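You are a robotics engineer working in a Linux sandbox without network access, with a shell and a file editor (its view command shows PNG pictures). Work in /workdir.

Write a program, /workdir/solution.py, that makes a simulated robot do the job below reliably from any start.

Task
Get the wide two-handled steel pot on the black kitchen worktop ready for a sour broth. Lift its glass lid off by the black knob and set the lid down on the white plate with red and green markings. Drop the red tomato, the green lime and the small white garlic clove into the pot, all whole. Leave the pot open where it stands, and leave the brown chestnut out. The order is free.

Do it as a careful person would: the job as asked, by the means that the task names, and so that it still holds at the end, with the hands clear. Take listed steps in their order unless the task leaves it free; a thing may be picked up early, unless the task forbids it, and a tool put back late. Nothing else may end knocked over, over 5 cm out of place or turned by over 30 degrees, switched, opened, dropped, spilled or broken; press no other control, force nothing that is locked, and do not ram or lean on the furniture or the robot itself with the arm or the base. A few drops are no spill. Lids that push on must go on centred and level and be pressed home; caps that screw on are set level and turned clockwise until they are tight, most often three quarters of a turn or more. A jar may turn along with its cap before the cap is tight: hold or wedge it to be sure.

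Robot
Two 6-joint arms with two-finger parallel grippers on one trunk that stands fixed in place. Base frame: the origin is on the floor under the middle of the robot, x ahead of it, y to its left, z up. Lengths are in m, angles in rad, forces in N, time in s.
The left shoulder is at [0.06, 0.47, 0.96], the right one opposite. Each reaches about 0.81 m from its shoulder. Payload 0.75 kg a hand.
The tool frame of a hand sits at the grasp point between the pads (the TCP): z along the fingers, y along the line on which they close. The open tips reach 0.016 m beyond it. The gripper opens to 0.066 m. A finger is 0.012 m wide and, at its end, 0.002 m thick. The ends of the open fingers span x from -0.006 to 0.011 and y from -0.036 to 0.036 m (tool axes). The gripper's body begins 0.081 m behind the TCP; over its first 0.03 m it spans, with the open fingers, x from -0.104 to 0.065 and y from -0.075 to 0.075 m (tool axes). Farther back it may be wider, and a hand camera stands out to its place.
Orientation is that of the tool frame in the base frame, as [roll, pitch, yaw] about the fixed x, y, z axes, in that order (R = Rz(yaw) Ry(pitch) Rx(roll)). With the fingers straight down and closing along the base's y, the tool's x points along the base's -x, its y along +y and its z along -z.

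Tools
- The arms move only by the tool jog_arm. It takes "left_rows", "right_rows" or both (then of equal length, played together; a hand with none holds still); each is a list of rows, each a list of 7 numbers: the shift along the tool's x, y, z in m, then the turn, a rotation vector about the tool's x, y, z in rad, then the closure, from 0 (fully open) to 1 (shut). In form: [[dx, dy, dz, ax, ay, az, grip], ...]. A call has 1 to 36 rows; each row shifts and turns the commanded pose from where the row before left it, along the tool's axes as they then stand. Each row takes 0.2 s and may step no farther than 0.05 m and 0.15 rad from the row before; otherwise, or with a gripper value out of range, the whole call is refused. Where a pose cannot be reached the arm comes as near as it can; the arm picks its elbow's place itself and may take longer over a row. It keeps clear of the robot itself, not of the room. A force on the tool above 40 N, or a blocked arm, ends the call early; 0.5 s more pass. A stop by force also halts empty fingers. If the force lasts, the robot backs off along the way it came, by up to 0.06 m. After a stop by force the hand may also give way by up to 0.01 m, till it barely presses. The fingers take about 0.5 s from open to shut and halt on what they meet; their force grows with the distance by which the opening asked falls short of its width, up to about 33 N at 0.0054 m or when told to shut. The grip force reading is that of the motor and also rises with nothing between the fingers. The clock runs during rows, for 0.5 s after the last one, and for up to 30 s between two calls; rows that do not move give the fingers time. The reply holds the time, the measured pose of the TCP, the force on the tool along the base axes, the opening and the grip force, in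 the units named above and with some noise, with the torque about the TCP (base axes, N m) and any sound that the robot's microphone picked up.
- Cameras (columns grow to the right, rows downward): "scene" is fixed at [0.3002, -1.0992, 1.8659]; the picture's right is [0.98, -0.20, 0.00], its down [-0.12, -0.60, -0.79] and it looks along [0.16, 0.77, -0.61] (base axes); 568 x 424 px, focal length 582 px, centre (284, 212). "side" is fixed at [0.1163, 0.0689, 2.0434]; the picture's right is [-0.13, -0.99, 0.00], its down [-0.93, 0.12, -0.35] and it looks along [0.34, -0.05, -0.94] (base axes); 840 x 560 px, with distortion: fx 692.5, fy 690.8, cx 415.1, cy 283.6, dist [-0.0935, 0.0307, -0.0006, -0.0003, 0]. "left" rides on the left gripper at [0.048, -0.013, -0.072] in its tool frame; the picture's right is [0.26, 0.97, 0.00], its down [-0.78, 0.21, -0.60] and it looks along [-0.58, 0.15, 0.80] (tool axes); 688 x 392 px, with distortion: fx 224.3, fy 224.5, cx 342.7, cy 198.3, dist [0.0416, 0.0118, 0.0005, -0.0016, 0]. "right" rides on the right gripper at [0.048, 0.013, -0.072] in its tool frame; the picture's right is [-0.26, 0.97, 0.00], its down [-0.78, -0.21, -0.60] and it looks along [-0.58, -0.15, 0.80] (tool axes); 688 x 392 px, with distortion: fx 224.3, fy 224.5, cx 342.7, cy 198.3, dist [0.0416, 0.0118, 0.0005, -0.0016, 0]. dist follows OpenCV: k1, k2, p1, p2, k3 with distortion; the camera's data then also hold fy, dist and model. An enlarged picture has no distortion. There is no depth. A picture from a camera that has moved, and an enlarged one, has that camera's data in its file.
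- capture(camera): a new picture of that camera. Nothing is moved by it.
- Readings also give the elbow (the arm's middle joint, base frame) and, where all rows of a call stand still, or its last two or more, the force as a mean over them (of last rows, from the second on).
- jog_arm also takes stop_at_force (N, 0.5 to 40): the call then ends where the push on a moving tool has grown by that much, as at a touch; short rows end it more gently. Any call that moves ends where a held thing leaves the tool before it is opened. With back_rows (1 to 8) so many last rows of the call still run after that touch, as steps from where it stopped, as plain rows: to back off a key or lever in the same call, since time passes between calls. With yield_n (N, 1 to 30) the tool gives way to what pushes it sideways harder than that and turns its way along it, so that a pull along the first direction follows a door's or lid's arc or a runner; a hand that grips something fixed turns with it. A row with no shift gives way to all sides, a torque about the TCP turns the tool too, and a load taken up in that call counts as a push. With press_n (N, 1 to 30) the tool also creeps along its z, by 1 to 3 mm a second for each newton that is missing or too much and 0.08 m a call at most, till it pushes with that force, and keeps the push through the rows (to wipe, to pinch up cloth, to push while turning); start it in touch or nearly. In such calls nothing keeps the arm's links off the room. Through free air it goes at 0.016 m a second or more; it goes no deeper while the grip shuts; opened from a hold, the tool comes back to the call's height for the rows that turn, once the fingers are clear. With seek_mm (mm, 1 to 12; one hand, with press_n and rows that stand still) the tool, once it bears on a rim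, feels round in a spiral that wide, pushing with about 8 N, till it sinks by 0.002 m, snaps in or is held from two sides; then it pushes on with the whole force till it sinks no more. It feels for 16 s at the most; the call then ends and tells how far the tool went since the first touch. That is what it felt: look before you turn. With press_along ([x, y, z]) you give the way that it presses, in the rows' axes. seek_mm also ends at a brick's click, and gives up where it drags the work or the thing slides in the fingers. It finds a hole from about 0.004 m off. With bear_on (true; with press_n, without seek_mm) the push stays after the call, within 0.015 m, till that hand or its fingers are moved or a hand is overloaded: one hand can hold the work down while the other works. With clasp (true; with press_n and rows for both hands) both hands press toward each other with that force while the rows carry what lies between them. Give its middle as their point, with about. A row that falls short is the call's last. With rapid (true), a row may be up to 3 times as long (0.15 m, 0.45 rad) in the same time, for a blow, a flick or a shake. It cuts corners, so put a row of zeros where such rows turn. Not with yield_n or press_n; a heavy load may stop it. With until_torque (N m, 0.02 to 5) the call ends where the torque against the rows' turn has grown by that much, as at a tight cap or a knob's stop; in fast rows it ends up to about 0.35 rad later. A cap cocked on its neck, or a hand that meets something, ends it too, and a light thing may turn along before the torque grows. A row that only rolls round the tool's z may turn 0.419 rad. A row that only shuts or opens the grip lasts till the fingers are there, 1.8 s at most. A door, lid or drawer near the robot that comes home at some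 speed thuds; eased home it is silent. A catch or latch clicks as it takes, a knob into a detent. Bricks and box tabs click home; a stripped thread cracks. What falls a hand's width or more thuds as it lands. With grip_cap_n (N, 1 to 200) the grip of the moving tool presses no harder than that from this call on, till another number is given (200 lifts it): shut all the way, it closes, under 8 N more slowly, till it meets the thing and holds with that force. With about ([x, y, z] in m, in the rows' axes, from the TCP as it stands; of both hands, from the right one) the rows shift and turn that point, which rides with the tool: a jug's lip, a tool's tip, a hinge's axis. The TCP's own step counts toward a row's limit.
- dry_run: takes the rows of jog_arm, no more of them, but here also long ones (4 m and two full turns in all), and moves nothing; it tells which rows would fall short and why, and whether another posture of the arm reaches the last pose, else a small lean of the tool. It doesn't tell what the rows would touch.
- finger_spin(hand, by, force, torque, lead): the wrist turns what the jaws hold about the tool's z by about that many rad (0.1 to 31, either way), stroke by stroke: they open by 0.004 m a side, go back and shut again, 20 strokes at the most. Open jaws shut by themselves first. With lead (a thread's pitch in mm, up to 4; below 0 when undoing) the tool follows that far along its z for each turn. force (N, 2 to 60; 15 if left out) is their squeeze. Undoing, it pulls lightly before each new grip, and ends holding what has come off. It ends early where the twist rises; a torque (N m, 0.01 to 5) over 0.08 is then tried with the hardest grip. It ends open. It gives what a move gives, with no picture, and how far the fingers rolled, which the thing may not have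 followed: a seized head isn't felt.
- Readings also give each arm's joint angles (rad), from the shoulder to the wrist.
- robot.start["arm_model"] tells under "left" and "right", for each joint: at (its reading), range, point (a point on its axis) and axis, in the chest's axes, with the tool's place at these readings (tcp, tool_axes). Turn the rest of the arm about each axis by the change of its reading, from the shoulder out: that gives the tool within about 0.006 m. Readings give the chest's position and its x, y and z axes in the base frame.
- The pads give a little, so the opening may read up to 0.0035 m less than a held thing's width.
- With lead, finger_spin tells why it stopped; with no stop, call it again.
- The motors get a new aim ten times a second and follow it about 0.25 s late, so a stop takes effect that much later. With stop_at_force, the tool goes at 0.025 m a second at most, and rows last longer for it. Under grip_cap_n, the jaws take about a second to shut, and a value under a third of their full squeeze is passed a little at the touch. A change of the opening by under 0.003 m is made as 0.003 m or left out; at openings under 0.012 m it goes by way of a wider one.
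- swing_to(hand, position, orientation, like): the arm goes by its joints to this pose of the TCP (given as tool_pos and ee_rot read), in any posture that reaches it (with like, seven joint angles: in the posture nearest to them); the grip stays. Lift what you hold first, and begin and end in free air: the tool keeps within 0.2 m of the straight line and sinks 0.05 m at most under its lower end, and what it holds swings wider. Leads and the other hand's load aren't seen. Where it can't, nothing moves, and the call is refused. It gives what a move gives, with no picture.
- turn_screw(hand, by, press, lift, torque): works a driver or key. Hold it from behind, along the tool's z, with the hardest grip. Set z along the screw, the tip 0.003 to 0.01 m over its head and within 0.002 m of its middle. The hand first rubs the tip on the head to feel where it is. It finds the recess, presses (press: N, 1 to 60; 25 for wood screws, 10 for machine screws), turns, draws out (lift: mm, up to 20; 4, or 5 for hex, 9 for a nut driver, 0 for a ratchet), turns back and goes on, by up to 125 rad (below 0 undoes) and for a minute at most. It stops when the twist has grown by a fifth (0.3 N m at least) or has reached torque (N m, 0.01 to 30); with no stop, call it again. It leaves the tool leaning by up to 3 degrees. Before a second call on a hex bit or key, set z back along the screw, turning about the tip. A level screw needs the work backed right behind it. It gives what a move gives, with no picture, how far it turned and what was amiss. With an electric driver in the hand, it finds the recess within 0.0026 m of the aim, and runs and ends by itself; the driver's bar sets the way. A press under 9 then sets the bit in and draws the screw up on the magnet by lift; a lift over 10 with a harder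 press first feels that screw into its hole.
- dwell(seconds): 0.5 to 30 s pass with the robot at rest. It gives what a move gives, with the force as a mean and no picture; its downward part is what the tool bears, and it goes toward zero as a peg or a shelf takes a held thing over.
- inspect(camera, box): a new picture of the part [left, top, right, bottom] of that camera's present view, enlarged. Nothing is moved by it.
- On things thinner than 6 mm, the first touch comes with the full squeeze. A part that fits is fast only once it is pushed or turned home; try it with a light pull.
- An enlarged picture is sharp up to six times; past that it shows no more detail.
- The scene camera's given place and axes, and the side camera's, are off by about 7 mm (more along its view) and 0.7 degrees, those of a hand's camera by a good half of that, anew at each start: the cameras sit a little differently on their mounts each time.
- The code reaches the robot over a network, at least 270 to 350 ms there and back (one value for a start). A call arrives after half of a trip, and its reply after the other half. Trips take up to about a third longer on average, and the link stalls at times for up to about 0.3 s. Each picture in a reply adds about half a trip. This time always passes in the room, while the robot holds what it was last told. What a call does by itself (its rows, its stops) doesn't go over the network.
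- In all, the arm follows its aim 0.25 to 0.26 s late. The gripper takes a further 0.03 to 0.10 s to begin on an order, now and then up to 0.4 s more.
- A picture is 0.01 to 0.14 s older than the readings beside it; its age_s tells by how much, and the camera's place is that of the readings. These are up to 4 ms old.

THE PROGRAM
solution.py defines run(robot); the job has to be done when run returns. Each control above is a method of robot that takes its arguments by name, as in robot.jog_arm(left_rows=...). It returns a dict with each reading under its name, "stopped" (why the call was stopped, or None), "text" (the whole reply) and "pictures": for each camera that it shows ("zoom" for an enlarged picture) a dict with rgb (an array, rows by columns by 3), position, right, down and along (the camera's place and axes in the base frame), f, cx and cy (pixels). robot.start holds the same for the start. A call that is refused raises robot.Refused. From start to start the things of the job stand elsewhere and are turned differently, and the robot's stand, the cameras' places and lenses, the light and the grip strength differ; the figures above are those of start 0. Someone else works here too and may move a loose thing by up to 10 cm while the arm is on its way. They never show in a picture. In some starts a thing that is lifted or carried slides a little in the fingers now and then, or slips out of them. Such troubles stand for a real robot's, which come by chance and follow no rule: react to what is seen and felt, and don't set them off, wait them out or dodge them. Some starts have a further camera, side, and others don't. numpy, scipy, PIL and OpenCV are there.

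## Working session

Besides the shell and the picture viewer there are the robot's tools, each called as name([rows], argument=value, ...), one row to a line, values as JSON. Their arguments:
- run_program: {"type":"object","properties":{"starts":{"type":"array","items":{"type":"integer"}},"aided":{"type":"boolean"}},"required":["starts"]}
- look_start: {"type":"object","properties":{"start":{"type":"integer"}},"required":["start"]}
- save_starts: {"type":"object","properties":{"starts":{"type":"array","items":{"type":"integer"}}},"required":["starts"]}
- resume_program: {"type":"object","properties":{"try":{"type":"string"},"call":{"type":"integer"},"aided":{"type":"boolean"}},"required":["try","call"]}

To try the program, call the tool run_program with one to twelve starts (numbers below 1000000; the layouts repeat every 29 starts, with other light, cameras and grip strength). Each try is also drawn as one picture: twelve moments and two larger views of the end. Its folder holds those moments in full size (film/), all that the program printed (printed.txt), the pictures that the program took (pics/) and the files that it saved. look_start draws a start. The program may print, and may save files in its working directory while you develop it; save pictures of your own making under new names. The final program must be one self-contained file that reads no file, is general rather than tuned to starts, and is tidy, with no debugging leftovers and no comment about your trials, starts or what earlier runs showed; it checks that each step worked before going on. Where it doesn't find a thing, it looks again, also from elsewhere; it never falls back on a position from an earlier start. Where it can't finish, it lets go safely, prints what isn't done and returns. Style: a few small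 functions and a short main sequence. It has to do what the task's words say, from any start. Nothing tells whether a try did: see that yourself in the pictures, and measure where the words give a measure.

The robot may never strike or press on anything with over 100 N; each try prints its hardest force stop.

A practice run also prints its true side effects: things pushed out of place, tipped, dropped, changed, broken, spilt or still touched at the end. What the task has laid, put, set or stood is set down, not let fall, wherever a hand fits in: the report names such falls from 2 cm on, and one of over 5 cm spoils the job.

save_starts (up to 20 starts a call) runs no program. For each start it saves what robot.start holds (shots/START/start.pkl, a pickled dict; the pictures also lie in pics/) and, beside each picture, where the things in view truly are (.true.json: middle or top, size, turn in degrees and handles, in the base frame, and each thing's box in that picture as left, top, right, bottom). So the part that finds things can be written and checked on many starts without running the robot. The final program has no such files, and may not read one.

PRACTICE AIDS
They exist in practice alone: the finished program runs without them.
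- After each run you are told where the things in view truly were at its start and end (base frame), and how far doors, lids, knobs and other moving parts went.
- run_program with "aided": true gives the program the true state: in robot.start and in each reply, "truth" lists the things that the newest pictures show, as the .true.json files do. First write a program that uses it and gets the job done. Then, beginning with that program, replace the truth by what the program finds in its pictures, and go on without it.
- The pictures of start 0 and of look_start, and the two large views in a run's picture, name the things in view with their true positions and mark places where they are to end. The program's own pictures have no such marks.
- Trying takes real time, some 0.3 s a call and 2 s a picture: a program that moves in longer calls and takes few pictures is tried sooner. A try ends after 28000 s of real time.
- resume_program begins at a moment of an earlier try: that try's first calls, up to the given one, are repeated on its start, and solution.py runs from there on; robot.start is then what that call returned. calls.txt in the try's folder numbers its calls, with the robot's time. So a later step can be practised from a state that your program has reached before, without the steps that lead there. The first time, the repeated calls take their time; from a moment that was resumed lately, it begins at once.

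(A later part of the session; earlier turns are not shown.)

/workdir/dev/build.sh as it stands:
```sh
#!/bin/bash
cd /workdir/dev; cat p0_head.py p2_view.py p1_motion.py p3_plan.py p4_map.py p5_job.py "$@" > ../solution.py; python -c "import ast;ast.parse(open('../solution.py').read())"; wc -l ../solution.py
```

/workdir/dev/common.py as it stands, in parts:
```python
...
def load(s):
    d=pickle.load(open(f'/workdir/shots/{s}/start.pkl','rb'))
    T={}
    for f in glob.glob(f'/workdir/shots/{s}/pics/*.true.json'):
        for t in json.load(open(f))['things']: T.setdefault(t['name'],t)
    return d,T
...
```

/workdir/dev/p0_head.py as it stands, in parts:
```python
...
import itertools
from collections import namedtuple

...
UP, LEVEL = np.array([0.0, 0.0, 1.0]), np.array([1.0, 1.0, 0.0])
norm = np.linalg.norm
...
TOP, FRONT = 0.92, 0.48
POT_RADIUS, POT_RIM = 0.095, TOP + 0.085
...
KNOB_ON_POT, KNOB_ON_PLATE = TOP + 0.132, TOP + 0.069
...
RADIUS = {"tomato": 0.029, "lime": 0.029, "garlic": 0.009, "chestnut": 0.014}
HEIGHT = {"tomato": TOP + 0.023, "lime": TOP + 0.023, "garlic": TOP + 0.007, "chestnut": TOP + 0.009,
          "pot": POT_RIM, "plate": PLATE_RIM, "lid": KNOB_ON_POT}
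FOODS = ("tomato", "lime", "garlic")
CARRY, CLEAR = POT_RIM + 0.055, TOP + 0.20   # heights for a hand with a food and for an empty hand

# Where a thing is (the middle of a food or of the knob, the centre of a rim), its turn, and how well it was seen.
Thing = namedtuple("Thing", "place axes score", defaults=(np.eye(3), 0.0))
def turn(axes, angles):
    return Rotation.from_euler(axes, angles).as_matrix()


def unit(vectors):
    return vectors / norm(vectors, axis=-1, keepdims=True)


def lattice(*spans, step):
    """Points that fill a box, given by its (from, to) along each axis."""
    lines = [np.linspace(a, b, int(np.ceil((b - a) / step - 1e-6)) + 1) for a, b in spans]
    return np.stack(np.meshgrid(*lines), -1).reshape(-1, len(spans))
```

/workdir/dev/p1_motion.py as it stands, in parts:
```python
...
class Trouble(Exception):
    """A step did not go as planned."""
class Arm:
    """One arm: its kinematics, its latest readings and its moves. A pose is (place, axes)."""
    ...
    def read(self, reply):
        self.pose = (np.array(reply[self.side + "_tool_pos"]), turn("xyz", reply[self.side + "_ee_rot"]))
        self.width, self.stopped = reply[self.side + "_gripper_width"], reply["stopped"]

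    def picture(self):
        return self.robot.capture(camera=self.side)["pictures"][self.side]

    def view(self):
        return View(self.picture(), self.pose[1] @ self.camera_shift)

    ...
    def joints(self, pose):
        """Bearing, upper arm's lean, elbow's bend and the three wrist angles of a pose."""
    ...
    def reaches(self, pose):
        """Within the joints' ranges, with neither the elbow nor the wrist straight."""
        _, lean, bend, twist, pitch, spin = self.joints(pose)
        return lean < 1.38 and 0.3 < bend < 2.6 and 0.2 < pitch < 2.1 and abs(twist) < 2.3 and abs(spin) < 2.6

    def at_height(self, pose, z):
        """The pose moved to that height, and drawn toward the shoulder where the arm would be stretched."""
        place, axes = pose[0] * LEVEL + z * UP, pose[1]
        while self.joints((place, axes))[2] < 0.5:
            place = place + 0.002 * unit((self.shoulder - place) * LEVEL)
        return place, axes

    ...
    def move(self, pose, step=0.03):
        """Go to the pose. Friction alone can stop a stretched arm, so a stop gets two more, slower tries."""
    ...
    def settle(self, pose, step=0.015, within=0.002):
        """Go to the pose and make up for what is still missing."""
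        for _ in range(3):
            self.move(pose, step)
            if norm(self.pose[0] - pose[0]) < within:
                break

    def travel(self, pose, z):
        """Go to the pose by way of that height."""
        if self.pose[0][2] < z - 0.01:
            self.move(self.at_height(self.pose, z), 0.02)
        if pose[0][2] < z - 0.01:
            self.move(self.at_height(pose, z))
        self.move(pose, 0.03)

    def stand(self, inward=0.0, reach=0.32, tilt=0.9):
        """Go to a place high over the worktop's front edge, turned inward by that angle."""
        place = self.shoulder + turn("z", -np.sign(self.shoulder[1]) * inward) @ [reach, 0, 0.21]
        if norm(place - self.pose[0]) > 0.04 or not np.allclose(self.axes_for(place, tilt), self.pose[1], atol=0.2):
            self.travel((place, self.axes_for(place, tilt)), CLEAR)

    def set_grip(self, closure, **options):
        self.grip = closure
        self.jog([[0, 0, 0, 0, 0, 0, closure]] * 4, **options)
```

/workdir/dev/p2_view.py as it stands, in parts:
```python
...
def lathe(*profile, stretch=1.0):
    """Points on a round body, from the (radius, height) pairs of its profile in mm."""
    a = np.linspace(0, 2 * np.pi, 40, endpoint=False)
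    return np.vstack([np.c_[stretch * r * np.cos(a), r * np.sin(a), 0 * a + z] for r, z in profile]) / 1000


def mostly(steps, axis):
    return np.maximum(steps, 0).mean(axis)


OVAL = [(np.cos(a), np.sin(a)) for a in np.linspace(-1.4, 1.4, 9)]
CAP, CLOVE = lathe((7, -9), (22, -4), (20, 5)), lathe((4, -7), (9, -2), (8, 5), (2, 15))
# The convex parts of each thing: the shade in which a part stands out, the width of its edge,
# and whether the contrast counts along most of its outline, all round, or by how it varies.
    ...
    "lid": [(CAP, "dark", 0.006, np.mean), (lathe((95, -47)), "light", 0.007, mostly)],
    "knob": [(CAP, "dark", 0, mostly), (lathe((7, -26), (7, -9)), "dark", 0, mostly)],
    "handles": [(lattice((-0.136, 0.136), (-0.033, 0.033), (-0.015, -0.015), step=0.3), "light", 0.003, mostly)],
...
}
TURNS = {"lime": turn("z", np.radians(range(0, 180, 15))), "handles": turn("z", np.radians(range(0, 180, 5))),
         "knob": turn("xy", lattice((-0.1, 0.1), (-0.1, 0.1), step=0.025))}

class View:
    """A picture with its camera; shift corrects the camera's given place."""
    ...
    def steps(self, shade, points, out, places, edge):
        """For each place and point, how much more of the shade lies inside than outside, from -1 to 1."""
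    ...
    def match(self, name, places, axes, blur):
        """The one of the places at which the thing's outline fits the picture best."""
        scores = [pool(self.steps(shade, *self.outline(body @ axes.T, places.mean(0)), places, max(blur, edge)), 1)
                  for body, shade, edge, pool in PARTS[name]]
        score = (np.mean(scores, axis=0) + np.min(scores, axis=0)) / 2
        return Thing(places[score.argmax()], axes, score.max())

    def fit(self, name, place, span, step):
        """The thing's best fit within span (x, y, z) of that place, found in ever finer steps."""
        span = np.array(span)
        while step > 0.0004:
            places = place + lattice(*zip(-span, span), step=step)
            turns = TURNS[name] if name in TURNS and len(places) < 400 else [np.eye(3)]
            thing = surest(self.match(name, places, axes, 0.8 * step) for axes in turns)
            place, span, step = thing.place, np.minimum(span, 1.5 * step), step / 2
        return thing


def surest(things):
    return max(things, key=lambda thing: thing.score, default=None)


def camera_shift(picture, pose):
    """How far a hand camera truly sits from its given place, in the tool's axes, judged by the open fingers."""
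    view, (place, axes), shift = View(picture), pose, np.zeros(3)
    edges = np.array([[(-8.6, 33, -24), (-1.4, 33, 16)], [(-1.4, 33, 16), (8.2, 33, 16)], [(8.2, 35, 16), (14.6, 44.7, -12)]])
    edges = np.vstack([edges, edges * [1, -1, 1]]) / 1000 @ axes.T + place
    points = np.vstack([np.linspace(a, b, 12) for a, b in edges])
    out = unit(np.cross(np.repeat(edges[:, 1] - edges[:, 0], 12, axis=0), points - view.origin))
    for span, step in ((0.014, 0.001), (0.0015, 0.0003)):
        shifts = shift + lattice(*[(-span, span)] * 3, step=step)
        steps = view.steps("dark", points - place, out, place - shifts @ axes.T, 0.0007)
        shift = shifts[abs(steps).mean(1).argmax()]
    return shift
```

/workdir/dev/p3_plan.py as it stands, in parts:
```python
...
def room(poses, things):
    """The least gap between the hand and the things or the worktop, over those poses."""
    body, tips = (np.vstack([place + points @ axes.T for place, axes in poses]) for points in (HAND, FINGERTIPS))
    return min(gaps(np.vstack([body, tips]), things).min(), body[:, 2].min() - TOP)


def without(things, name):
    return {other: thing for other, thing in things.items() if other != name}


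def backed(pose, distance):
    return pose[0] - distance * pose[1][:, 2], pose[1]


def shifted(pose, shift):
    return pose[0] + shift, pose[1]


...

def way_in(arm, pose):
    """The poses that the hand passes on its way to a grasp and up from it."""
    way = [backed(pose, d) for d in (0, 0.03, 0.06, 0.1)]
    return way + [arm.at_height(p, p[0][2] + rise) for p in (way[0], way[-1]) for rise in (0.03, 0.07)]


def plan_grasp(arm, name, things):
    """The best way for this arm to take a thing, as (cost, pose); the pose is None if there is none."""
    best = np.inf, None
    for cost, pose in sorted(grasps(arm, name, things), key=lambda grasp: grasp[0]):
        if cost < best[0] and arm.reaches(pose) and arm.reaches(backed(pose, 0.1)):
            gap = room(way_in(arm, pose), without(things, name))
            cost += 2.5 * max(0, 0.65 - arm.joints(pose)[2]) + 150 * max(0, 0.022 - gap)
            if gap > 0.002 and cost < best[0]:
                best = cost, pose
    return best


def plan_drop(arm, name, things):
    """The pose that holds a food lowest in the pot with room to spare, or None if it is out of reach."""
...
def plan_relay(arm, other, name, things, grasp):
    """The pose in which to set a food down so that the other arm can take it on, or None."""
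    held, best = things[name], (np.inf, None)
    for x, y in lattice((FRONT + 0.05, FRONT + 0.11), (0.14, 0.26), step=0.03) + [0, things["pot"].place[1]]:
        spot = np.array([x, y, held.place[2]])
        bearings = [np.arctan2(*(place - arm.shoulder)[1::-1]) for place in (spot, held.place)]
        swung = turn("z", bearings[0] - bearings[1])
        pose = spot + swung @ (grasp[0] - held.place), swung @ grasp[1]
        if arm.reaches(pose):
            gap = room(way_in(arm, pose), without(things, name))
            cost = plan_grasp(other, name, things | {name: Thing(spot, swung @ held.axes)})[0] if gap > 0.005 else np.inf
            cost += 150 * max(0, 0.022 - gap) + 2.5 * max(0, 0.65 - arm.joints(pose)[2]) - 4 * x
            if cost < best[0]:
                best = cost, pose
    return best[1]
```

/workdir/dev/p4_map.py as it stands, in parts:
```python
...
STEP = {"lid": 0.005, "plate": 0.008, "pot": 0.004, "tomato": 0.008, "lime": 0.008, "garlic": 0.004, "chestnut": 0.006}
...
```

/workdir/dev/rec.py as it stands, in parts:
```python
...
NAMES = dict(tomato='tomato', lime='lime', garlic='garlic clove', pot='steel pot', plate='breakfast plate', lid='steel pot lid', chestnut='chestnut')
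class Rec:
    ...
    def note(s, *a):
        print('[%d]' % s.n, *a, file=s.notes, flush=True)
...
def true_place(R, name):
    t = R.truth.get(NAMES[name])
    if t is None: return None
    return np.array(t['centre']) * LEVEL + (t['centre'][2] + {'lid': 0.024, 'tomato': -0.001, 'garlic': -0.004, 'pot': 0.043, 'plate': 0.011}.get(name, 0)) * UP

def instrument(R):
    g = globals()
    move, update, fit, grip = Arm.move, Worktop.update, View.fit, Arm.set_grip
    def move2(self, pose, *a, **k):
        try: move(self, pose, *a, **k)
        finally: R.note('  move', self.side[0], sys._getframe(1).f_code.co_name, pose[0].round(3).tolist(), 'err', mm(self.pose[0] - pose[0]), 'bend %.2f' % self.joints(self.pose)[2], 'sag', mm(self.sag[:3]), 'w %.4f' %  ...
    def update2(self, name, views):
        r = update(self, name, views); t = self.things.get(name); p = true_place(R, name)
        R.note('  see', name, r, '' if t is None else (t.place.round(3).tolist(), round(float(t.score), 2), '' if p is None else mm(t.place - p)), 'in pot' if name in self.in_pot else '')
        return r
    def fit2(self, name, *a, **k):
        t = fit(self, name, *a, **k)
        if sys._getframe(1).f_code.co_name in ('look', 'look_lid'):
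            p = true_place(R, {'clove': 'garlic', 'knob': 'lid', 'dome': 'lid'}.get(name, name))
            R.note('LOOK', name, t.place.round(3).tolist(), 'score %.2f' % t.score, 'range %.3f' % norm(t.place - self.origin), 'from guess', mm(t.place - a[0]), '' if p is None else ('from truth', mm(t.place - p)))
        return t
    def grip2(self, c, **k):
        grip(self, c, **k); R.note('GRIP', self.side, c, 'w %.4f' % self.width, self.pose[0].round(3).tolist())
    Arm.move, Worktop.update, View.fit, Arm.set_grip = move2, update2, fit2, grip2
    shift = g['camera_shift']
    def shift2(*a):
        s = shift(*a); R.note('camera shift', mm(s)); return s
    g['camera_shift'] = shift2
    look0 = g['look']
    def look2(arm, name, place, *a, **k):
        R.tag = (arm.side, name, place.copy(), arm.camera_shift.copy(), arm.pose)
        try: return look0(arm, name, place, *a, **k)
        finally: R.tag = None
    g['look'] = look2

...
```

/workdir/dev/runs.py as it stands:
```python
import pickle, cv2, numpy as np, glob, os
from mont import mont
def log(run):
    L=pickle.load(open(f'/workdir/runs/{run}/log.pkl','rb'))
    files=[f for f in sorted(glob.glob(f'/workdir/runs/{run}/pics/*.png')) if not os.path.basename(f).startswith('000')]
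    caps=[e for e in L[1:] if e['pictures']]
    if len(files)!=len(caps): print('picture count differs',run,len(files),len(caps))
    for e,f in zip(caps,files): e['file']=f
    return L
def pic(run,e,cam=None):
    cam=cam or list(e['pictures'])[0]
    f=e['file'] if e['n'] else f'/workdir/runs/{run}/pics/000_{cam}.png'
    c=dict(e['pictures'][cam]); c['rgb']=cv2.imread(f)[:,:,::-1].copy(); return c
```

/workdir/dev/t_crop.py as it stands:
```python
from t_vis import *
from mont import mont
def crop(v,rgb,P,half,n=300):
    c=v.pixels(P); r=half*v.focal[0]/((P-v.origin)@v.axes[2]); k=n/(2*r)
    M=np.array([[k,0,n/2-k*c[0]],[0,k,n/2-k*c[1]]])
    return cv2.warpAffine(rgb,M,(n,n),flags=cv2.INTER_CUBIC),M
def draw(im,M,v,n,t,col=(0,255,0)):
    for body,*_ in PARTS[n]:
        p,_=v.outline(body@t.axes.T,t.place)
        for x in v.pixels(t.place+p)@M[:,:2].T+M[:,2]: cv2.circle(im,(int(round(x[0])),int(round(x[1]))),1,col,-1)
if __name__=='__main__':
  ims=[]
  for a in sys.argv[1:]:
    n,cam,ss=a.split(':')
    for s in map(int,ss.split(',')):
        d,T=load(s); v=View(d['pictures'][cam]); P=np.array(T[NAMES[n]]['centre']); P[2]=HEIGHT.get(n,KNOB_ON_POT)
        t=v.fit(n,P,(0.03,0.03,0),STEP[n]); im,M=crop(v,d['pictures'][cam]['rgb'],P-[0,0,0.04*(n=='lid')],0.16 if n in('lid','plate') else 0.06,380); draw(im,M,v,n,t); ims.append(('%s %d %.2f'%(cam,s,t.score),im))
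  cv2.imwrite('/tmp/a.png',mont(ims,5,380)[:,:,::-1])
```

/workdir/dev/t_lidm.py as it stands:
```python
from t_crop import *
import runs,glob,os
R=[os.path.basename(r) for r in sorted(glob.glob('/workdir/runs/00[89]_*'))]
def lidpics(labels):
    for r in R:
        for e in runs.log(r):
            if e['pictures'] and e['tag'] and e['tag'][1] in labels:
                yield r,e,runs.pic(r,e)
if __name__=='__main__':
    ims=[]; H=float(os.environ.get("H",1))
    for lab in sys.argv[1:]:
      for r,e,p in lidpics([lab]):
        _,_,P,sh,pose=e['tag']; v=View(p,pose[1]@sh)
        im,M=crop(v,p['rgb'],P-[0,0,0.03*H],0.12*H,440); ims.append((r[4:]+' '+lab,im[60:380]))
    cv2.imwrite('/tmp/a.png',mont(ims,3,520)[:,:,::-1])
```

```bash
cd /workdir/dev; export OMP_NUM_THREADS=1 OPENBLAS_NUM_THREADS=1; python - <<'E'
s=open('p2_view.py').read()
s=s.replace('''def mostly(steps, axis):
    return np.maximum(steps, 0).mean(axis)
''','''def mostly(steps, axis):
    return np.maximum(steps, 0).mean(axis)


def either(steps, axis):
    return abs(steps).mean(axis)
''')
s=s.replace('''CAP, CLOVE = lathe((7, -9), (22, -4), (20, 5)),''','''CAP, CLOVE = lathe((7.5, -9), (21, -3.3), (19.5, 4.2)),''')
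s=s.replace('''"knob": [(CAP, "dark", 0, mostly), (lathe((7, -26), (7, -9)), "dark", 0, mostly)],''','''"knob": [(CAP, "dark", 0, either), (lathe((7.5, -23.7), (7.5, -9)), "dark", 0, either)],''')
s=s.replace('''TURNS = {"lime": turn("z", np.radians(range(0, 180, 15))), "handles": turn("z", np.radians(range(0, 180, 5))),
         "knob": turn("xy", lattice((-0.1, 0.1), (-0.1, 0.1), step=0.025))}''','''TURNS = {"lime": turn("z", np.radians(range(0, 180, 15))), "handles": turn("z", np.radians(range(0, 180, 5)))}''')
a=s.index('    def fit(self'); b=s.index('def surest')
s=s[:a]+'''    def fit(self, name, place, span, step, frame=np.eye(3)):
        """The thing's best fit within span of that place along the frame's axes, found in ever finer steps."""
        span, turns = np.array(span), [np.eye(3)]
        while step > 0.0003:
            places = place + lattice(*zip(-span, span), step=step) @ frame
            thing = surest(self.match(name, places, axes, 0.8 * step) for axes in turns)
            place, span, step, turns = thing.place, np.minimum(span, 2 * step), step / 2, TURNS.get(name, turns)
        return thing

    def fit_close(self, name, place, span):
        """The same for a thing near the camera, whose distance shows in its size."""
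        frame = np.linalg.svd([place - self.origin])[2] * [[3], [1], [1]]
        return self.fit(name, place, (min(span / 2, 0.014), span, span), min(span / 9, 0.003), frame)


'''+s[b:]
s=s.replace("abs(steps).mean(1).argmax()","either(steps, 1).argmax()")
open('p2_view.py','w').write(s)
E
cat > t_van.py <<'E'
from t_lidm import *
np.set_printoptions(linewidth=200,suppress=True)
STEP['clove']=0.004; HEIGHT['clove']=HEIGHT['garlic']; NAMES['clove']=NAMES['garlic']
for n in sys.argv[1].split(','):
  print('==',n)
  for r in R:
    s=int(r.split('start')[1]); d,T=load(s); P=np.array(T[NAMES[n]]['centre']); out=[]
    for e in runs.log(r):
        if e['pictures'] and e['tag'] and e['tag'][1]=='vantage':
            _,_,_,sh,pose=e['tag']; v=View(runs.pic(r,e),pose[1]@sh)
            C=[v.fit(n,np.array([0.635,y,HEIGHT[n]]),(0.155,0.075,0),STEP[n]) for y in np.arange(-0.525,0.6,0.15)]
            C=[c for c in C if FRONT-.03<c.place[0]<.79]
            near=[c for c in C if norm((c.place-P)[:2])<0.06]; far=[c for c in C if norm((c.place-P)[:2])>0.09]
            b=surest(near); f=surest(far)
            out.append('%s %s/%.2f'%(e['tag'][0][0],'%.2f(%2d)'%(b.score,1000*norm((b.place-P)[:2])) if b else '  --    ',f.score))
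    print('%2d'%s,' | '.join(out))
E
python t_van.py garlic,clove,lid > /tmp/1 & python t_van.py tomato,lime,plate > /tmp/2; wait; cat /tmp/1 /tmp/2
```

```text
== garlic
 3 l 0.66(35)/0.13 | l 0.65(18)/0.19 | l   --    /0.25 | r   --    /0.06 | r   --    /0.39 | r 0.09(57)/0.49
12 l 0.67(26)/0.00 | l 0.65(22)/0.02 | l   --    /0.34 | r   --    /0.04 | r   --    /0.20 | r 0.53(18)/0.27
14 l 0.65(15)/0.00 | l 0.62(19)/0.03 | l   --    /0.01 | r   --    /0.10 | r   --    /0.27 | r 0.54(49)/0.22
18 l 0.67( 4)/0.02 | l 0.66(24)/0.38 | l   --    /0.06 | r   --    /0.02 | r   --    /0.07 | r 0.55(37)/0.25
22 l 0.64( 7)/0.03 | l 0.65( 6)/0.03 | l   --    /0.35 | r   --    /0.17 | r   --    /0.20 | r 0.59(33)/0.15
25 l 0.64( 7)/0.01 | l 0.64(22)/0.41 | l   --    /0.01 | r   --    /0.19 | r   --    /0.03 | r   --    /0.20
28 l 0.63(19)/0.02 | l 0.63(20)/0.04 | l   --    /0.05 | r   --    /0.04 | r   --    /0.19 | r 0.51(16)/0.37
35 l 0.67( 4)/0.00 | l 0.64( 6)/0.00 | l   --    /0.41 | r   --    /0.44 | r -0.00(53)/0.08 | r   --    /0.31
 9 l 0.73(10)/0.04 | l 0.70( 9)/0.20 | l 0.00(51)/0.18 | r 0.00(51)/0.14 | r 0.22(34)/0.20 | r 0.55(50)/0.21
== clove
 3 l 0.67(35)/0.49 | l 0.71(19)/0.46 | l   --    /0.49 | r   --    /0.44 | r   --    /0.57 | r 0.24(27)/0.54
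12 l 0.72(26)/0.41 | l 0.71(22)/0.43 | l 0.54(54)/0.47 | r   --    /0.36 | r   --    /0.47 | r 0.61(18)/0.43
14 l 0.73(15)/0.46 | l 0.73(19)/0.48 | l   --    /0.49 | r   --    /0.46 | r   --    /0.47 | r 0.63(48)/0.58
18 l 0.72( 4)/0.36 | l 0.75(23)/0.53 | l   --    /0.58 | r   --    /0.38 | r   --    /0.47 | r 0.64(39)/0.48
22 l 0.68( 7)/0.39 | l 0.70( 7)/0.48 | l   --    /0.49 | r   --    /0.49 | r   --    /0.49 | r 0.64(33)/0.57
25 l 0.70( 7)/0.37 | l 0.73(23)/0.50 | l   --    /0.44 | r   --    /0.45 | r   --    /0.46 | r   --    /0.42
28 l 0.68(19)/0.45 | l 0.69(20)/0.42 | l   --    /0.43 | r   --    /0.44 | r   --    /0.42 | r 0.63(14)/0.55
35 l 0.73( 4)/0.54 | l 0.73( 6)/0.52 | l   --    /0.57 | r   --    /0.55 | r 0.36(55)/0.47 | r 0.19(45)/0.57
 9 l 0.76(11)/0.38 | l 0.74( 8)/0.39 | l   --    /0.46 | r 0.00(51)/0.37 | r 0.64(28)/0.48 | r 0.63(45)/0.50
== lid
 3 l   --    /0.21 | l   --    /0.26 | l   --    /0.28 | r 0.31(24)/0.26 | r 0.37( 1)/0.32 | r 0.31( 6)/0.32
12 l   --    /0.26 | l   --    /0.30 | l   --    /0.42 | r 0.21(31)/0.40 | r 0.40(17)/0.31 | r 0.35(13)/0.29
14 l   --    /0.31 | l   --    /0.31 | l   --    /0.35 | r 0.21(36)/0.29 | r   --    /0.27 | r 0.24(56)/0.38
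18 l 0.19(57)/0.26 | l 0.32( 9)/0.27 | l 0.26(44)/0.29 | r   --    /0.33 | r   --    /0.25 | r   --    /0.27
22 l   --    /0.29 | l   --    /0.30 | l 0.34(15)/0.32 | r   --    /0.25 | r 0.38( 8)/0.27 | r 0.25( 8)/0.25
25 l 0.09(55)/0.28 | l 0.29(17)/0.27 | l 0.28(46)/0.35 | r 0.04(48)/0.33 | r   --    /0.27 | r   --    /0.24
28 l   --    /0.25 | l   --    /0.29 | l 0.30(24)/0.38 | r 0.21(32)/0.40 | r   --    /0.34 | r   --    /0.32
35 l   --    /0.26 | l   --    /0.26 | l 0.32( 6)/0.35 | r 0.21(48)/0.36 | r 0.38( 9)/0.27 | r 0.37( 8)/0.29
 9 l   --    /0.28 | l   --    /0.29 | l 0.34( 4)/0.33 | r 0.21(54)/0.35 | r 0.28(19)/0.26 | r 0.25( 4)/0.25
== tomato
 3 l 0.74(45)/0.07 | l 0.60(45)/0.19 | l 0.52(33)/0.18 | r   --    /0.12 | r 0.09(32)/0.13 | r 0.48(19)/0.08
12 l 0.66(28)/0.08 | l 0.63(24)/0.13 | l 0.63(22)/0.12 | r   --    /0.11 | r 0.08(55)/0.11 | r 0.48(13)/0.06
14 l   --    /0.09 | l 0.58(17)/0.17 | l 0.63(14)/0.14 | r 0.05(57)/0.11 | r 0.38(29)/0.11 | r 0.54(23)/0.09
18 l 0.69(14)/0.10 | l 0.59(10)/0.09 | l 0.56(20)/0.14 | r   --    /0.14 | r 0.27(26)/0.14 | r 0.53(26)/0.15
22 l 0.41(30)/0.04 | l 0.63( 8)/0.10 | l 0.58( 8)/0.12 | r 0.21( 4)/0.11 | r 0.45(16)/0.11 | r 0.45(13)/0.07
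25 l 0.25(33)/0.09 | l 0.63(11)/0.13 | l 0.64(23)/0.15 | r   --    /0.13 | r   --    /0.12 | r 0.36(54)/0.12
28 l 0.63(28)/0.05 | l 0.59(18)/0.10 | l 0.64(16)/0.12 | r   --    /0.15 | r 0.11(59)/0.16 | r 0.54(18)/0.16
35 l 0.68(17)/0.13 | l 0.58( 1)/0.09 | l 0.57( 6)/0.14 | r   --    /0.12 | r 0.16(16)/0.10 | r 0.48(11)/0.08
 9 l 0.62(21)/0.10 | l 0.61( 9)/0.08 | l 0.60(10)/0.13 | r   --    /0.11 | r   --    /0.12 | r 0.49(47)/0.11
== lime
 3 l 0.72(36)/0.26 | l 0.54(31)/0.30 | l 0.62(20)/0.22 | r   --    /0.11 | r 0.13(30)/0.14 | r 0.49(19)/0.18
12 l 0.74(30)/0.25 | l 0.69(23)/0.19 | l 0.70(22)/0.20 | r   --    /0.13 | r   --    /0.12 | r 0.50(19)/0.11
14 l 0.65(25)/0.06 | l 0.70(15)/0.24 | l 0.67(18)/0.19 | r   --    /0.13 | r 0.16(37)/0.11 | r 0.54(28)/0.09
18 l 0.71(13)/0.10 | l 0.65(14)/0.14 | l 0.69(27)/0.15 | r   --    /0.14 | r   --    /0.15 | r 0.50(34)/0.13
22 l 0.32(16)/0.12 | l 0.66( 3)/0.11 | l 0.69( 6)/0.22 | r   --    /0.17 | r 0.26( 8)/0.11 | r 0.53(15)/0.16
25 l 0.19(38)/0.19 | l 0.66(22)/0.14 | l   --    /0.16 | r   --    /0.14 | r 0.03(15)/0.14 | r 0.21(31)/0.23
28 l 0.74(19)/0.24 | l 0.68(15)/0.17 | l 0.57(14)/0.20 | r   --    /0.18 | r 0.17(46)/0.16 | r 0.58(16)/0.18
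35 l 0.76(13)/0.24 | l 0.67( 2)/0.15 | l 0.69( 5)/0.19 | r   --    /0.13 | r   --    /0.13 | r 0.50(13)/0.18
 9 l 0.52(17)/0.20 | l 0.71( 8)/0.18 | l 0.05(36)/0.20 | r   --    /0.15 | r 0.05(47)/0.13 | r   --    /0.20
== plate
 3 l   --    /0.28 | l   --    /0.28 | l   --    /0.32 | r 0.52( 8)/0.28 | r 0.52(16)/0.28 | r   --    /0.25
12 l   --    /0.25 | l   --    /0.29 | l 0.23(47)/0.28 | r 0.54(14)/0.27 | r 0.47(23)/0.29 | r   --    /0.25
14 l   --    /0.21 | l 0.25(48)/0.28 | l 0.33(22)/0.29 | r 0.58(25)/0.24 | r 0.34(38)/0.28 | r   --    /0.25
18 l   --    /0.28 | l   --    /0.27 | l 0.53( 2)/0.28 | r 0.55(26)/0.30 | r 0.44(12)/0.27 | r 0.30(14)/0.31
22 l   --    /0.19 | l   --    /0.26 | l 0.25(13)/0.27 | r 0.50( 6)/0.27 | r 0.40(12)/0.27 | r   --    /0.23
25 l   --    /0.22 | l   --    /0.27 | l 0.47(12)/0.27 | r 0.46(10)/0.29 | r 0.52(10)/0.28 | r 0.42(18)/0.26
28 l   --    /0.27 | l 0.27(43)/0.27 | l 0.36(26)/0.26 | r 0.51(12)/0.34 | r 0.48(25)/0.28 | r 0.27(40)/0.30
35 l   --    /0.23 | l   --    /0.27 | l 0.27(21)/0.27 | r 0.58( 9)/0.30 | r 0.53( 5)/0.29 | r 0.14(57)/0.24
 9 l   --    /0.23 | l   --    /0.23 | l 0.33(38)/0.25 | r 0.51(17)/0.26 | r 0.43(14)/0.27 | r 0.27(23)/0.24
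```

```bash
cd /workdir/dev; python - <<'E'
s=open('p3_plan.py').read()
s=s.replace('''def backed(pose, distance):
    return pose[0] - distance * pose[1][:, 2], pose[1]
''','''def backed(pose, distance, name=None):
    """The pose drawn back along the fingers; from the lid on the level, where its knob shows against the wall."""
    return pose[0] - distance * unit(pose[1][:, 2] * (LEVEL if name == "lid" else 1)), pose[1]
''')
s=s.replace('''def way_in(arm, pose):
    """The poses that the hand passes on its way to a grasp and up from it."""
    way = [backed(pose, d) for d in (0, 0.03, 0.06, 0.1)]
    return way + [arm.at_height(p, p[0][2] + rise) for p in (way[0], way[-1]) for rise in (0.03, 0.07)]
''','''def room_at(arm, name, pose, things):
    """The room that the hand has on its way to that grasp of a thing, and up from it."""
    way = [backed(pose, distance, name) for distance in np.linspace(0, HOVER, 5)]
    way += [arm.at_height(end, end[0][2] + rise) for end in (way[0], way[-1]) for rise in (0.03, 0.07)]
    return room(way, without(things, name))
''')
s=s.replace('''arm.reaches(backed(pose, 0.1)):
            gap = room(way_in(arm, pose), without(things, name))''','''arm.reaches(backed(pose, HOVER, name)):
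            gap = room_at(arm, name, pose, things)''')
s=s.replace('''gap = room(way_in(arm, pose), without(things, name))''','''gap = room_at(arm, name, pose, things)''')
s=s.replace('''    """The pose in which to set a food down so that the other arm can take it on, or None."""''','''    """The best way to set a food down so that the other arm can take it on, as (cost, pose)."""''')
s=s.replace('''- 4 * x
            if cost < best[0]:
                best = cost, pose
    return best[1]''','''+ 4 * (FRONT + 0.2 - x)
            if cost < best[0]:
                best = cost, pose
    return best''')
open('p3_plan.py','w').write(s)
s=open('p0_head.py').read()
s=s.replace("from collections import namedtuple","from collections import Counter, namedtuple")
s=s.replace('''an empty hand
''','''an empty hand
HOVER = 0.12                                 # how far before a thing the hand first looks at it
''')
open('p0_head.py','w').write(s)
E
cat > p4_map.py <<'E'


# ---------------------------------------------------------------- keeping track of the things

# The least score that counts as seeing a thing, and the step of the first search for it.
SURE = {"lid": 0.33, "plate": 0.37, "pot": 0.25, "tomato": 0.33, "lime": 0.35, "garlic": 0.5, "chestnut": 0.6}
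STEP = {"lid": 0.005, "plate": 0.008, "pot": 0.004, "tomato": 0.008, "lime": 0.008, "garlic": 0.004, "chestnut": 0.006}


def apart(a, b):
    return norm((a - b) * LEVEL)


class Worktop:
    """The things as they were last seen, and the cameras that watch them."""

    def __init__(self, robot, arms):
        self.robot, self.arms = robot, arms
        self.shifts = {camera: np.zeros(3) for camera in ("side", "scene") if camera in robot.start["pictures"]}
        self.things, self.in_pot, self.doubts = {}, set(), []

    def views(self):
        return [View(self.robot.capture(camera=camera)["pictures"][camera], shift) for camera, shift in self.shifts.items()]

    def distance(self, name, place):
        return apart(place, self.things[name].place) if name in self.things else np.inf

    def trust(self, name, thing):
        """By how much a sighting is better than needed; less where the hand has looked in vain."""
        x, y, _ = place = thing.place
        taken = {"plate": {"pot": 0.17}, "garlic": {"plate": 0.11}, "chestnut": {"pot": 0.13, "plate": 0.11, "garlic": 0.02}}
        if not FRONT - 0.03 < x < 0.79 or abs(y) > 0.6 or any(self.distance(other, place) < radius
                                                              for other, radius in taken.get(name, {}).items()):
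            return -1
        return thing.score - SURE[name] - 0.07 * sum(other == name and apart(place, spot) < 0.04 for other, spot in self.doubts)

    def sight(self, name, views, z):
        """The thing at that height, near where it was last seen or else anywhere on the worktop."""
        tiles = [(0.635, y) for y in np.arange(-0.525, 0.6, 0.15)]
        if name in self.things:
            tiles = self.things[name].place[:2] + np.array([(0, 0), (0, -0.1), (0, 0.1)])
        found = [view.fit(name, np.array([x, y, z]), (0.155, 0.075, 0), STEP[name]) for view in views for x, y in tiles]
        best = max(found, key=lambda thing: self.trust(name, thing))
        return best if self.trust(name, best) > 0 else None

    def update(self, name, views):
        """Look for a thing in the views; False if they don't show it."""
        thing = self.sight(name, views, HEIGHT[name])
        if not thing:
            return False
        off_pot = self.distance("pot", thing.place)
        if name == "lid" and 0.12 < off_pot < np.inf:
            thing = self.sight(name, views, KNOB_ON_PLATE) or thing
        elif name in ("lid", "pot") and off_pot > 0.01:
            rim = thing.place * LEVEL + POT_RIM * UP
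            self.things["pot"] = surest(view.fit("handles", rim, (0, 0, 0), 0.001) for view in views)
        if name in FOODS and off_pot < POT_RADIUS + 0.7 * RADIUS[name]:
            self.in_pot.add(name)
            self.things.pop(name, None)
        elif name != "pot":
            self.in_pot.discard(name)
            self.things[name] = thing
        return True

    def survey(self, *names):
        """Look for those things with the fixed cameras; gives the ones that they show."""
        views = self.views()
        return [name for name in names if self.update(name, views)]

    def find(self, name):
        """Look for a thing all over: with the fixed cameras, then with each hand's camera from several places."""
        if self.survey(name):
            return True
        for arm in self.arms if name in FOODS else self.arms[::-1]:
            for inward, reach in ((0.1, 0.34), (0.6, 0.42), (0.9, 0.48)):
                arm.stand(inward, reach, 0.45)
                if self.update(name, [arm.view()]):
                    arm.stand()
                    return True
            arm.stand()
        return False

    def align_cameras(self):
        """Make the scene camera agree with the nearer side camera on where the lid is."""
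        lids = [view.fit("lid", self.things["lid"].place, (0.06, 0.06, 0), STEP["lid"]) for view in self.views()]
        if min(lid.score for lid in lids) > SURE["lid"]:
            self.shifts["scene"] = lids[0].place - lids[-1].place

    def lid_on(self, name, within):
        return "lid" in self.things and self.distance(name, self.things["lid"].place) < within
E
cat > p5_job.py <<'E'


# ---------------------------------------------------------------- the job

# For each thing to take: its shape seen from close by, the least score for that, the grip's force, and its width.
TAKE = {"lid": ("knob", 0.3, 30, (0.034, 0.047)), "tomato": ("tomato", 0.33, 10, (0.040, 0.063)),
        "lime": ("lime", 0.35, 10, (0.038, 0.063)), "garlic": ("clove", 0.45, 10, (0.010, 0.025))}


def look(arm, name, place, span):
    """Where the hand's own camera sees the thing, within span of that place; None if it isn't there."""
    shape, least = TAKE[name][:2]
    thing = arm.view().fit_close(shape, place, span)
    return thing.place if thing.score > least else None


def pick(top, arm, name, grasp):
    """Close in on a thing by sight and grip it; gives how far from its planned place the hand found it."""
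    planned = place = top.things[name].place
    arm.travel(backed(grasp, HOVER, name), CLEAR)
    top.survey(*without(top.things, "pot" if name == "lid" else "lid"))
    if top.distance(name, planned) > 0.03 or room_at(arm, name, grasp, top.things) < -0.005:
        raise Trouble(f"the {name} or a thing beside it has been moved")
    del top.things[name]
    for distance, span in ((0.06, 0.05), (0.033, 0.018), (0.0, 0.012)):
        place = look(arm, name, place, span)
        if place is None:
            top.doubts.append((name, planned))
            raise Trouble(f"the {name} is not where it was seen")
        arm.settle(backed(shifted(grasp, place - planned), distance, name), 0.01, 0.002 + 0.1 * distance)
    force, (least, most) = TAKE[name][2:]
    arm.set_grip(1.0, grip_cap_n=force)
    if not least < arm.width < most:
        raise Trouble(f"the fingers missed the {name}")
    arm.holds, arm.taken_at = name, shifted(grasp, place - planned)
    return place - planned


def let_go(arm):
    arm.holds = None
    arm.set_grip(0.0)


def set_down(arm, pose):
    """Lower what the hand holds until it rests, let go, and draw back."""
    arm.settle(shifted(pose, 0.02 * UP), within=0.003)
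    for depth in (0.006, 0.012):
        arm.move(shifted(pose, -depth * UP), 0.004)
        if arm.pose[0][2] > pose[0][2] - depth + 0.003:
            break
    let_go(arm)
    arm.move(backed(pose, 0.07), 0.012)


def carry(top, arm, target, pose, z):
    """Carry the load at that height to above a pose over the target; False if the target has been moved meanwhile."""
    place = top.things[target].place
    arm.settle(arm.at_height(arm.pose, z), 0.012, 0.006)
    arm.move(arm.at_height(pose, z), 0.018)
    top.survey(target)
    return top.distance(target, place) < 0.015


def move_lid(top, arm, name, grasp):
    """Lift the lid by its knob and set it down on the middle of the plate."""
    knob = top.things[name].place
    grasp = shifted(grasp, pick(top, arm, name, grasp))
    for _ in range(3):
        goal = top.things["plate"].place * LEVEL + KNOB_ON_PLATE * UP
        if carry(top, arm, "plate", shifted(grasp, goal - knob), max(grasp[0][2], KNOB_ON_PLATE) + 0.04):
            set_down(arm, shifted(grasp, goal - knob))
            top.things[name] = Thing(goal)
            return
    raise Trouble("the plate does not stay in place")


def drop_food(top, arm, name, grasp):
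    """Take a food and let it go low in the pot."""
    error = pick(top, arm, name, grasp)
    for _ in range(3):
        pose = plan_drop(arm, name, top.things)
        if pose and carry(top, arm, "pot", shifted(pose, error), CARRY):
            arm.settle(shifted(pose, error), within=0.005)
            let_go(arm)
            top.in_pot.add(name)
            return
    raise Trouble("the pot is out of reach")


def relay_food(top, arm, name, grasp, pose):
    """Take a food and set it down where the other arm can take it on."""
    food = top.things[name]
    error = pick(top, arm, name, grasp)
    arm.travel(shifted(pose, error + 0.03 * UP), TOP + 0.11)
    set_down(arm, shifted(pose, error))
    top.things[name] = food._replace(place=food.place + pose[0] - grasp[0])


def food_steps(top, name):
    """The ways to bring a food on, as (cost, step); those near the pot cost less, to clear the way for the others."""
    for arm, other in itertools.permutations(top.arms):
        cost, grasp = plan_grasp(arm, name, top.things)
        cost += 8 * top.distance("pot", top.things[name].place)
        if grasp and plan_drop(arm, name, top.things):
            yield cost, (drop_food, arm, name, grasp)
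        elif grasp:
            more, pose = plan_relay(arm, other, name, top.things, grasp)
            if pose:
                yield cost + more, (relay_food, arm, name, grasp, pose)


def next_step(top, tries):
    """Look at the worktop and say what to do next; None when nothing more can be done."""
    for name in ("lid", "plate", *FOODS):
        if name not in top.things and name not in top.in_pot and tries[name] < TRIES and not top.find(name):
            tries[name] += TRIES // 2
    if "pot" not in top.things:
        return None
    top.survey("lid", "plate", *(() if top.lid_on("pot", 0.12) else ("pot",)), *FOODS, "chestnut")
    if {"lid", "plate"} <= set(top.things) and not top.lid_on("plate", 0.025) and tries["lid"] < TRIES:
        grasp = plan_grasp(top.arms[1], "lid", top.things)[1]
        if grasp:
            return move_lid, top.arms[1], "lid", grasp
    if top.lid_on("pot", 0.17):
        return None
    steps = [step for name in FOODS if name in top.things and tries[name] < TRIES for step in food_steps(top, name)]
    return min(steps, key=lambda step: step[0])[1] if steps else None


def put_back(arm):
    """Set down what is still in the hand where it was taken, and open the hand."""
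    if arm.holds and arm.width > 0.008:
        arm.travel(shifted(arm.taken_at, 0.03 * UP), max(arm.pose[0][2], arm.taken_at[0][2] + 0.04))
        set_down(arm, arm.taken_at)
    elif arm.grip:
        let_go(arm)


def attempt(step, *args):
    try:
        step(*args)
    except Trouble as trouble:
        print("Trouble:", trouble)


TRIES = 6


def run(robot):
    arms, tries = (Arm(robot, "left"), Arm(robot, "right")), Counter()
    top = Worktop(robot, arms)
    for arm in arms:
        arm.stand()
        arm.camera_shift = camera_shift(arm.picture(), arm.pose)
    if top.survey("lid"):
        top.align_cameras()
    while plan := next_step(top, tries):
        step, arm, name, *poses = plan
        tries[name] += 1
        attempt(step, top, arm, name, *poses)
        attempt(put_back, arm)
        attempt(arm.stand)
    if not top.lid_on("plate", 0.04):
        print("Not done: the lid is not on the plate.")
    for name in FOODS:
        if name not in top.in_pot:
            print(f"Not done: the {name} is not in the pot.")
E
python - <<'E'
s=open('rec.py').read()
s=s.replace("move, update, fit, grip = Arm.move, Worktop.update, View.fit, Arm.set_grip","move, update, fit, grip = Arm.move, Worktop.update, View.fit_close, Arm.set_grip")
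s=s.replace("Arm.move, Worktop.update, View.fit, Arm.set_grip = move2","Arm.move, Worktop.update, View.fit_close, Arm.set_grip = move2")
s=s.replace("    look0 = g['look']","""    next0 = g['next_step']
    def next2(*a):
        import time; t0 = time.process_time(); p = next0(*a)
        if p: R.note('STEP', p[0].__name__, p[1].side, p[2], 'tilt %.0f' % np.degrees(np.arccos(-p[3][1][2, 2])), 'bend %.2f' % p[1].joints(p[3])[2], 'room %.3f' % room_at(p[1], p[2], p[3], a[0].things), 'cpu %.1f' % (time.process_time() - t0))
        return p
    g['next_step'] = next2
    sight0 = Worktop.sight
    def sight2(self, name, views, z):
        R.last = sight0(self, name, views, z); return R.last
    Worktop.sight = sight2
    look0 = g['look']""")
s=s.replace("t = self.things.get(name); p = true_place(R, name)","t = R.last; p = true_place(R, name)")
open('rec.py','w').write(s)
E
./build.sh rec.py
```

```text
770 ../solution.py
```

run_program(starts=[0,3], aided=true)

```text
start 0: the program ran to its end; ended at 196 s after 105 calls; force stops 0; side effects: none; picture: runs/010_start0/film.png
truly, at the start (base frame, m): steel pot lid middle [0.585, -0.148, 1.028], turned -90.0 degrees; breakfast plate middle [0.59, -0.358, 0.931], turned -90.0 degrees; tomato middle [0.622, 0.056, 0.944], turned -145.0 degrees; steel pot middle [0.585, -0.148, 0.962], turned 0.0 degrees; lime middle [0.52, 0.159, 0.943], turned -116.0 degrees; garlic clove middle [0.497, 0.397, 0.931], turned -63.0 degrees; dishwasher program dial middle [0.5, 0.459, 0.812], turned to 0.0 degrees (shut 0.0, open 240.0); dishwasher power button middle [0.509, 0.522, 0.806], slid to -0.0 (shut 0.0, open 0.002)
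truly, at the end (base frame, m): steel pot lid middle [0.593, -0.363, 0.966], turned -92.0 degrees; breakfast plate middle [0.59, -0.358, 0.931], turned -90.0 degrees; tomato middle [0.561, -0.141, 0.951], turned 176.0 degrees; steel pot middle [0.585, -0.148, 0.962], turned 0.0 degrees; lime middle [0.586, -0.085, 0.947], turned 22.0 degrees; garlic clove middle [0.531, -0.09, 0.931], turned 24.0 degrees; dishwasher program dial middle [0.5, 0.459, 0.812], turned to 0.0 degrees (shut 0.0, open 240.0); dishwasher power button middle [0.509, 0.522, 0.806], slid to -0.0 (shut 0.0, open 0.002)
truly, parts that move: dishwasher program dial turns from 0 (shut) to 240 (open) degrees: 0 at the start, 0 to 0 on the way, 0 at the end; dishwasher power button slides from 0 (shut) to 2 (open) mm: -0 at the start, -0 to -0 on the way, -0 at the end; kitchen top drawer slides from 0 (shut) to 410 (open) mm: 0 at the start, 0 to 0 on the way, 0 at the end; dishwasher start button slides from 0 (shut) to 2 (open) mm: -0 at the start, -0 to -0 on the way, -0 at the end; kettle switch turns from 0 (shut) to 14 (open) degrees: 0 at the start, 0 to 0 on the way, 0 at the end; gas hob front left knob turns from 0 (shut) to 160 (open) degrees: 0 at the start, 0 to 0 on the way, 0 at the end
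calls 105 pictures 56 time 195.1 side

start 3: the program ran to its end; ended at 313 s after 160 calls; force stops 0; side effects: none; picture: runs/010_start3/film.png
truly, at the start (base frame, m): steel pot lid middle [0.585, -0.184, 1.028], turned -90.0 degrees; breakfast plate middle [0.626, -0.432, 0.931], turned 153.0 degrees; tomato middle [0.578, 0.032, 0.944], turned 2.0 degrees; steel pot middle [0.585, -0.184, 0.962], turned 0.0 degrees; lime middle [0.56, 0.166, 0.943], turned -90.0 degrees; garlic clove middle [0.582, 0.428, 0.931], turned 67.0 degrees; gas hob front left knob middle [0.605, 0.625, 0.94], turned to 0.0 degrees (shut 0.0, open 160.0); dishwasher power button middle [0.509, 0.322, 0.806], slid to -0.0 (shut 0.0, open 0.002)
truly, at the end (base frame, m): steel pot lid middle [0.625, -0.427, 0.966], turned -89.0 degrees; breakfast plate middle [0.626, -0.432, 0.931], turned 153.0 degrees; tomato middle [0.61, -0.166, 0.952], turned -94.0 degrees; steel pot middle [0.574, -0.181, 0.962], turned 2.0 degrees; lime middle [0.55, -0.175, 0.947], turned -128.0 degrees; garlic clove middle [0.583, -0.184, 0.931], turned 68.0 degrees; gas hob front left knob middle [0.605, 0.625, 0.94], turned to 0.0 degrees (shut 0.0, open 160.0); dishwasher program dial middle [0.5, 0.259, 0.812], turned to 0.0 degrees (shut 0.0, open 240.0); gas hob back left knob middle [0.725, 0.625, 0.94], turned to 0.0 degrees (shut 0.0, open 160.0)
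truly, parts that move: gas hob front left knob turns from 0 (shut) to 160 (open) degrees: 0 at the start, 0 to 0 on the way, 0 at the end; dishwasher power button slides from 0 (shut) to 2 (open) mm: -0 at the start, -0 to -0 on the way, -0 at the end; dishwasher program dial turns from 0 (shut) to 240 (open) degrees: 0 at the start, 0 to 0 on the way, 0 at the end; gas hob back left knob turns from 0 (shut) to 160 (open) degrees: 0 at the start, 0 to 0 on the way, 0 at the end; kitchen top drawer slides from 0 (shut) to 410 (open) mm: 0 at the start, 0 to 0 on the way, 0 at the end; kettle switch turns from 0 (shut) to 14 (open) degrees: 0 at the start, 0 to 0 on the way, 0 at the end; oven temperature dial turns from 0 (shut) to 260 (open) degrees: 0 at the start, 0 to 0 on the way, 0 at the end; gas hob back right knob turns from 0 (shut) to 160 (open) degrees: 0 at the start, 0 to 0 on the way, 0 at the end
calls 160 pictures 70 time 312.3 side
```

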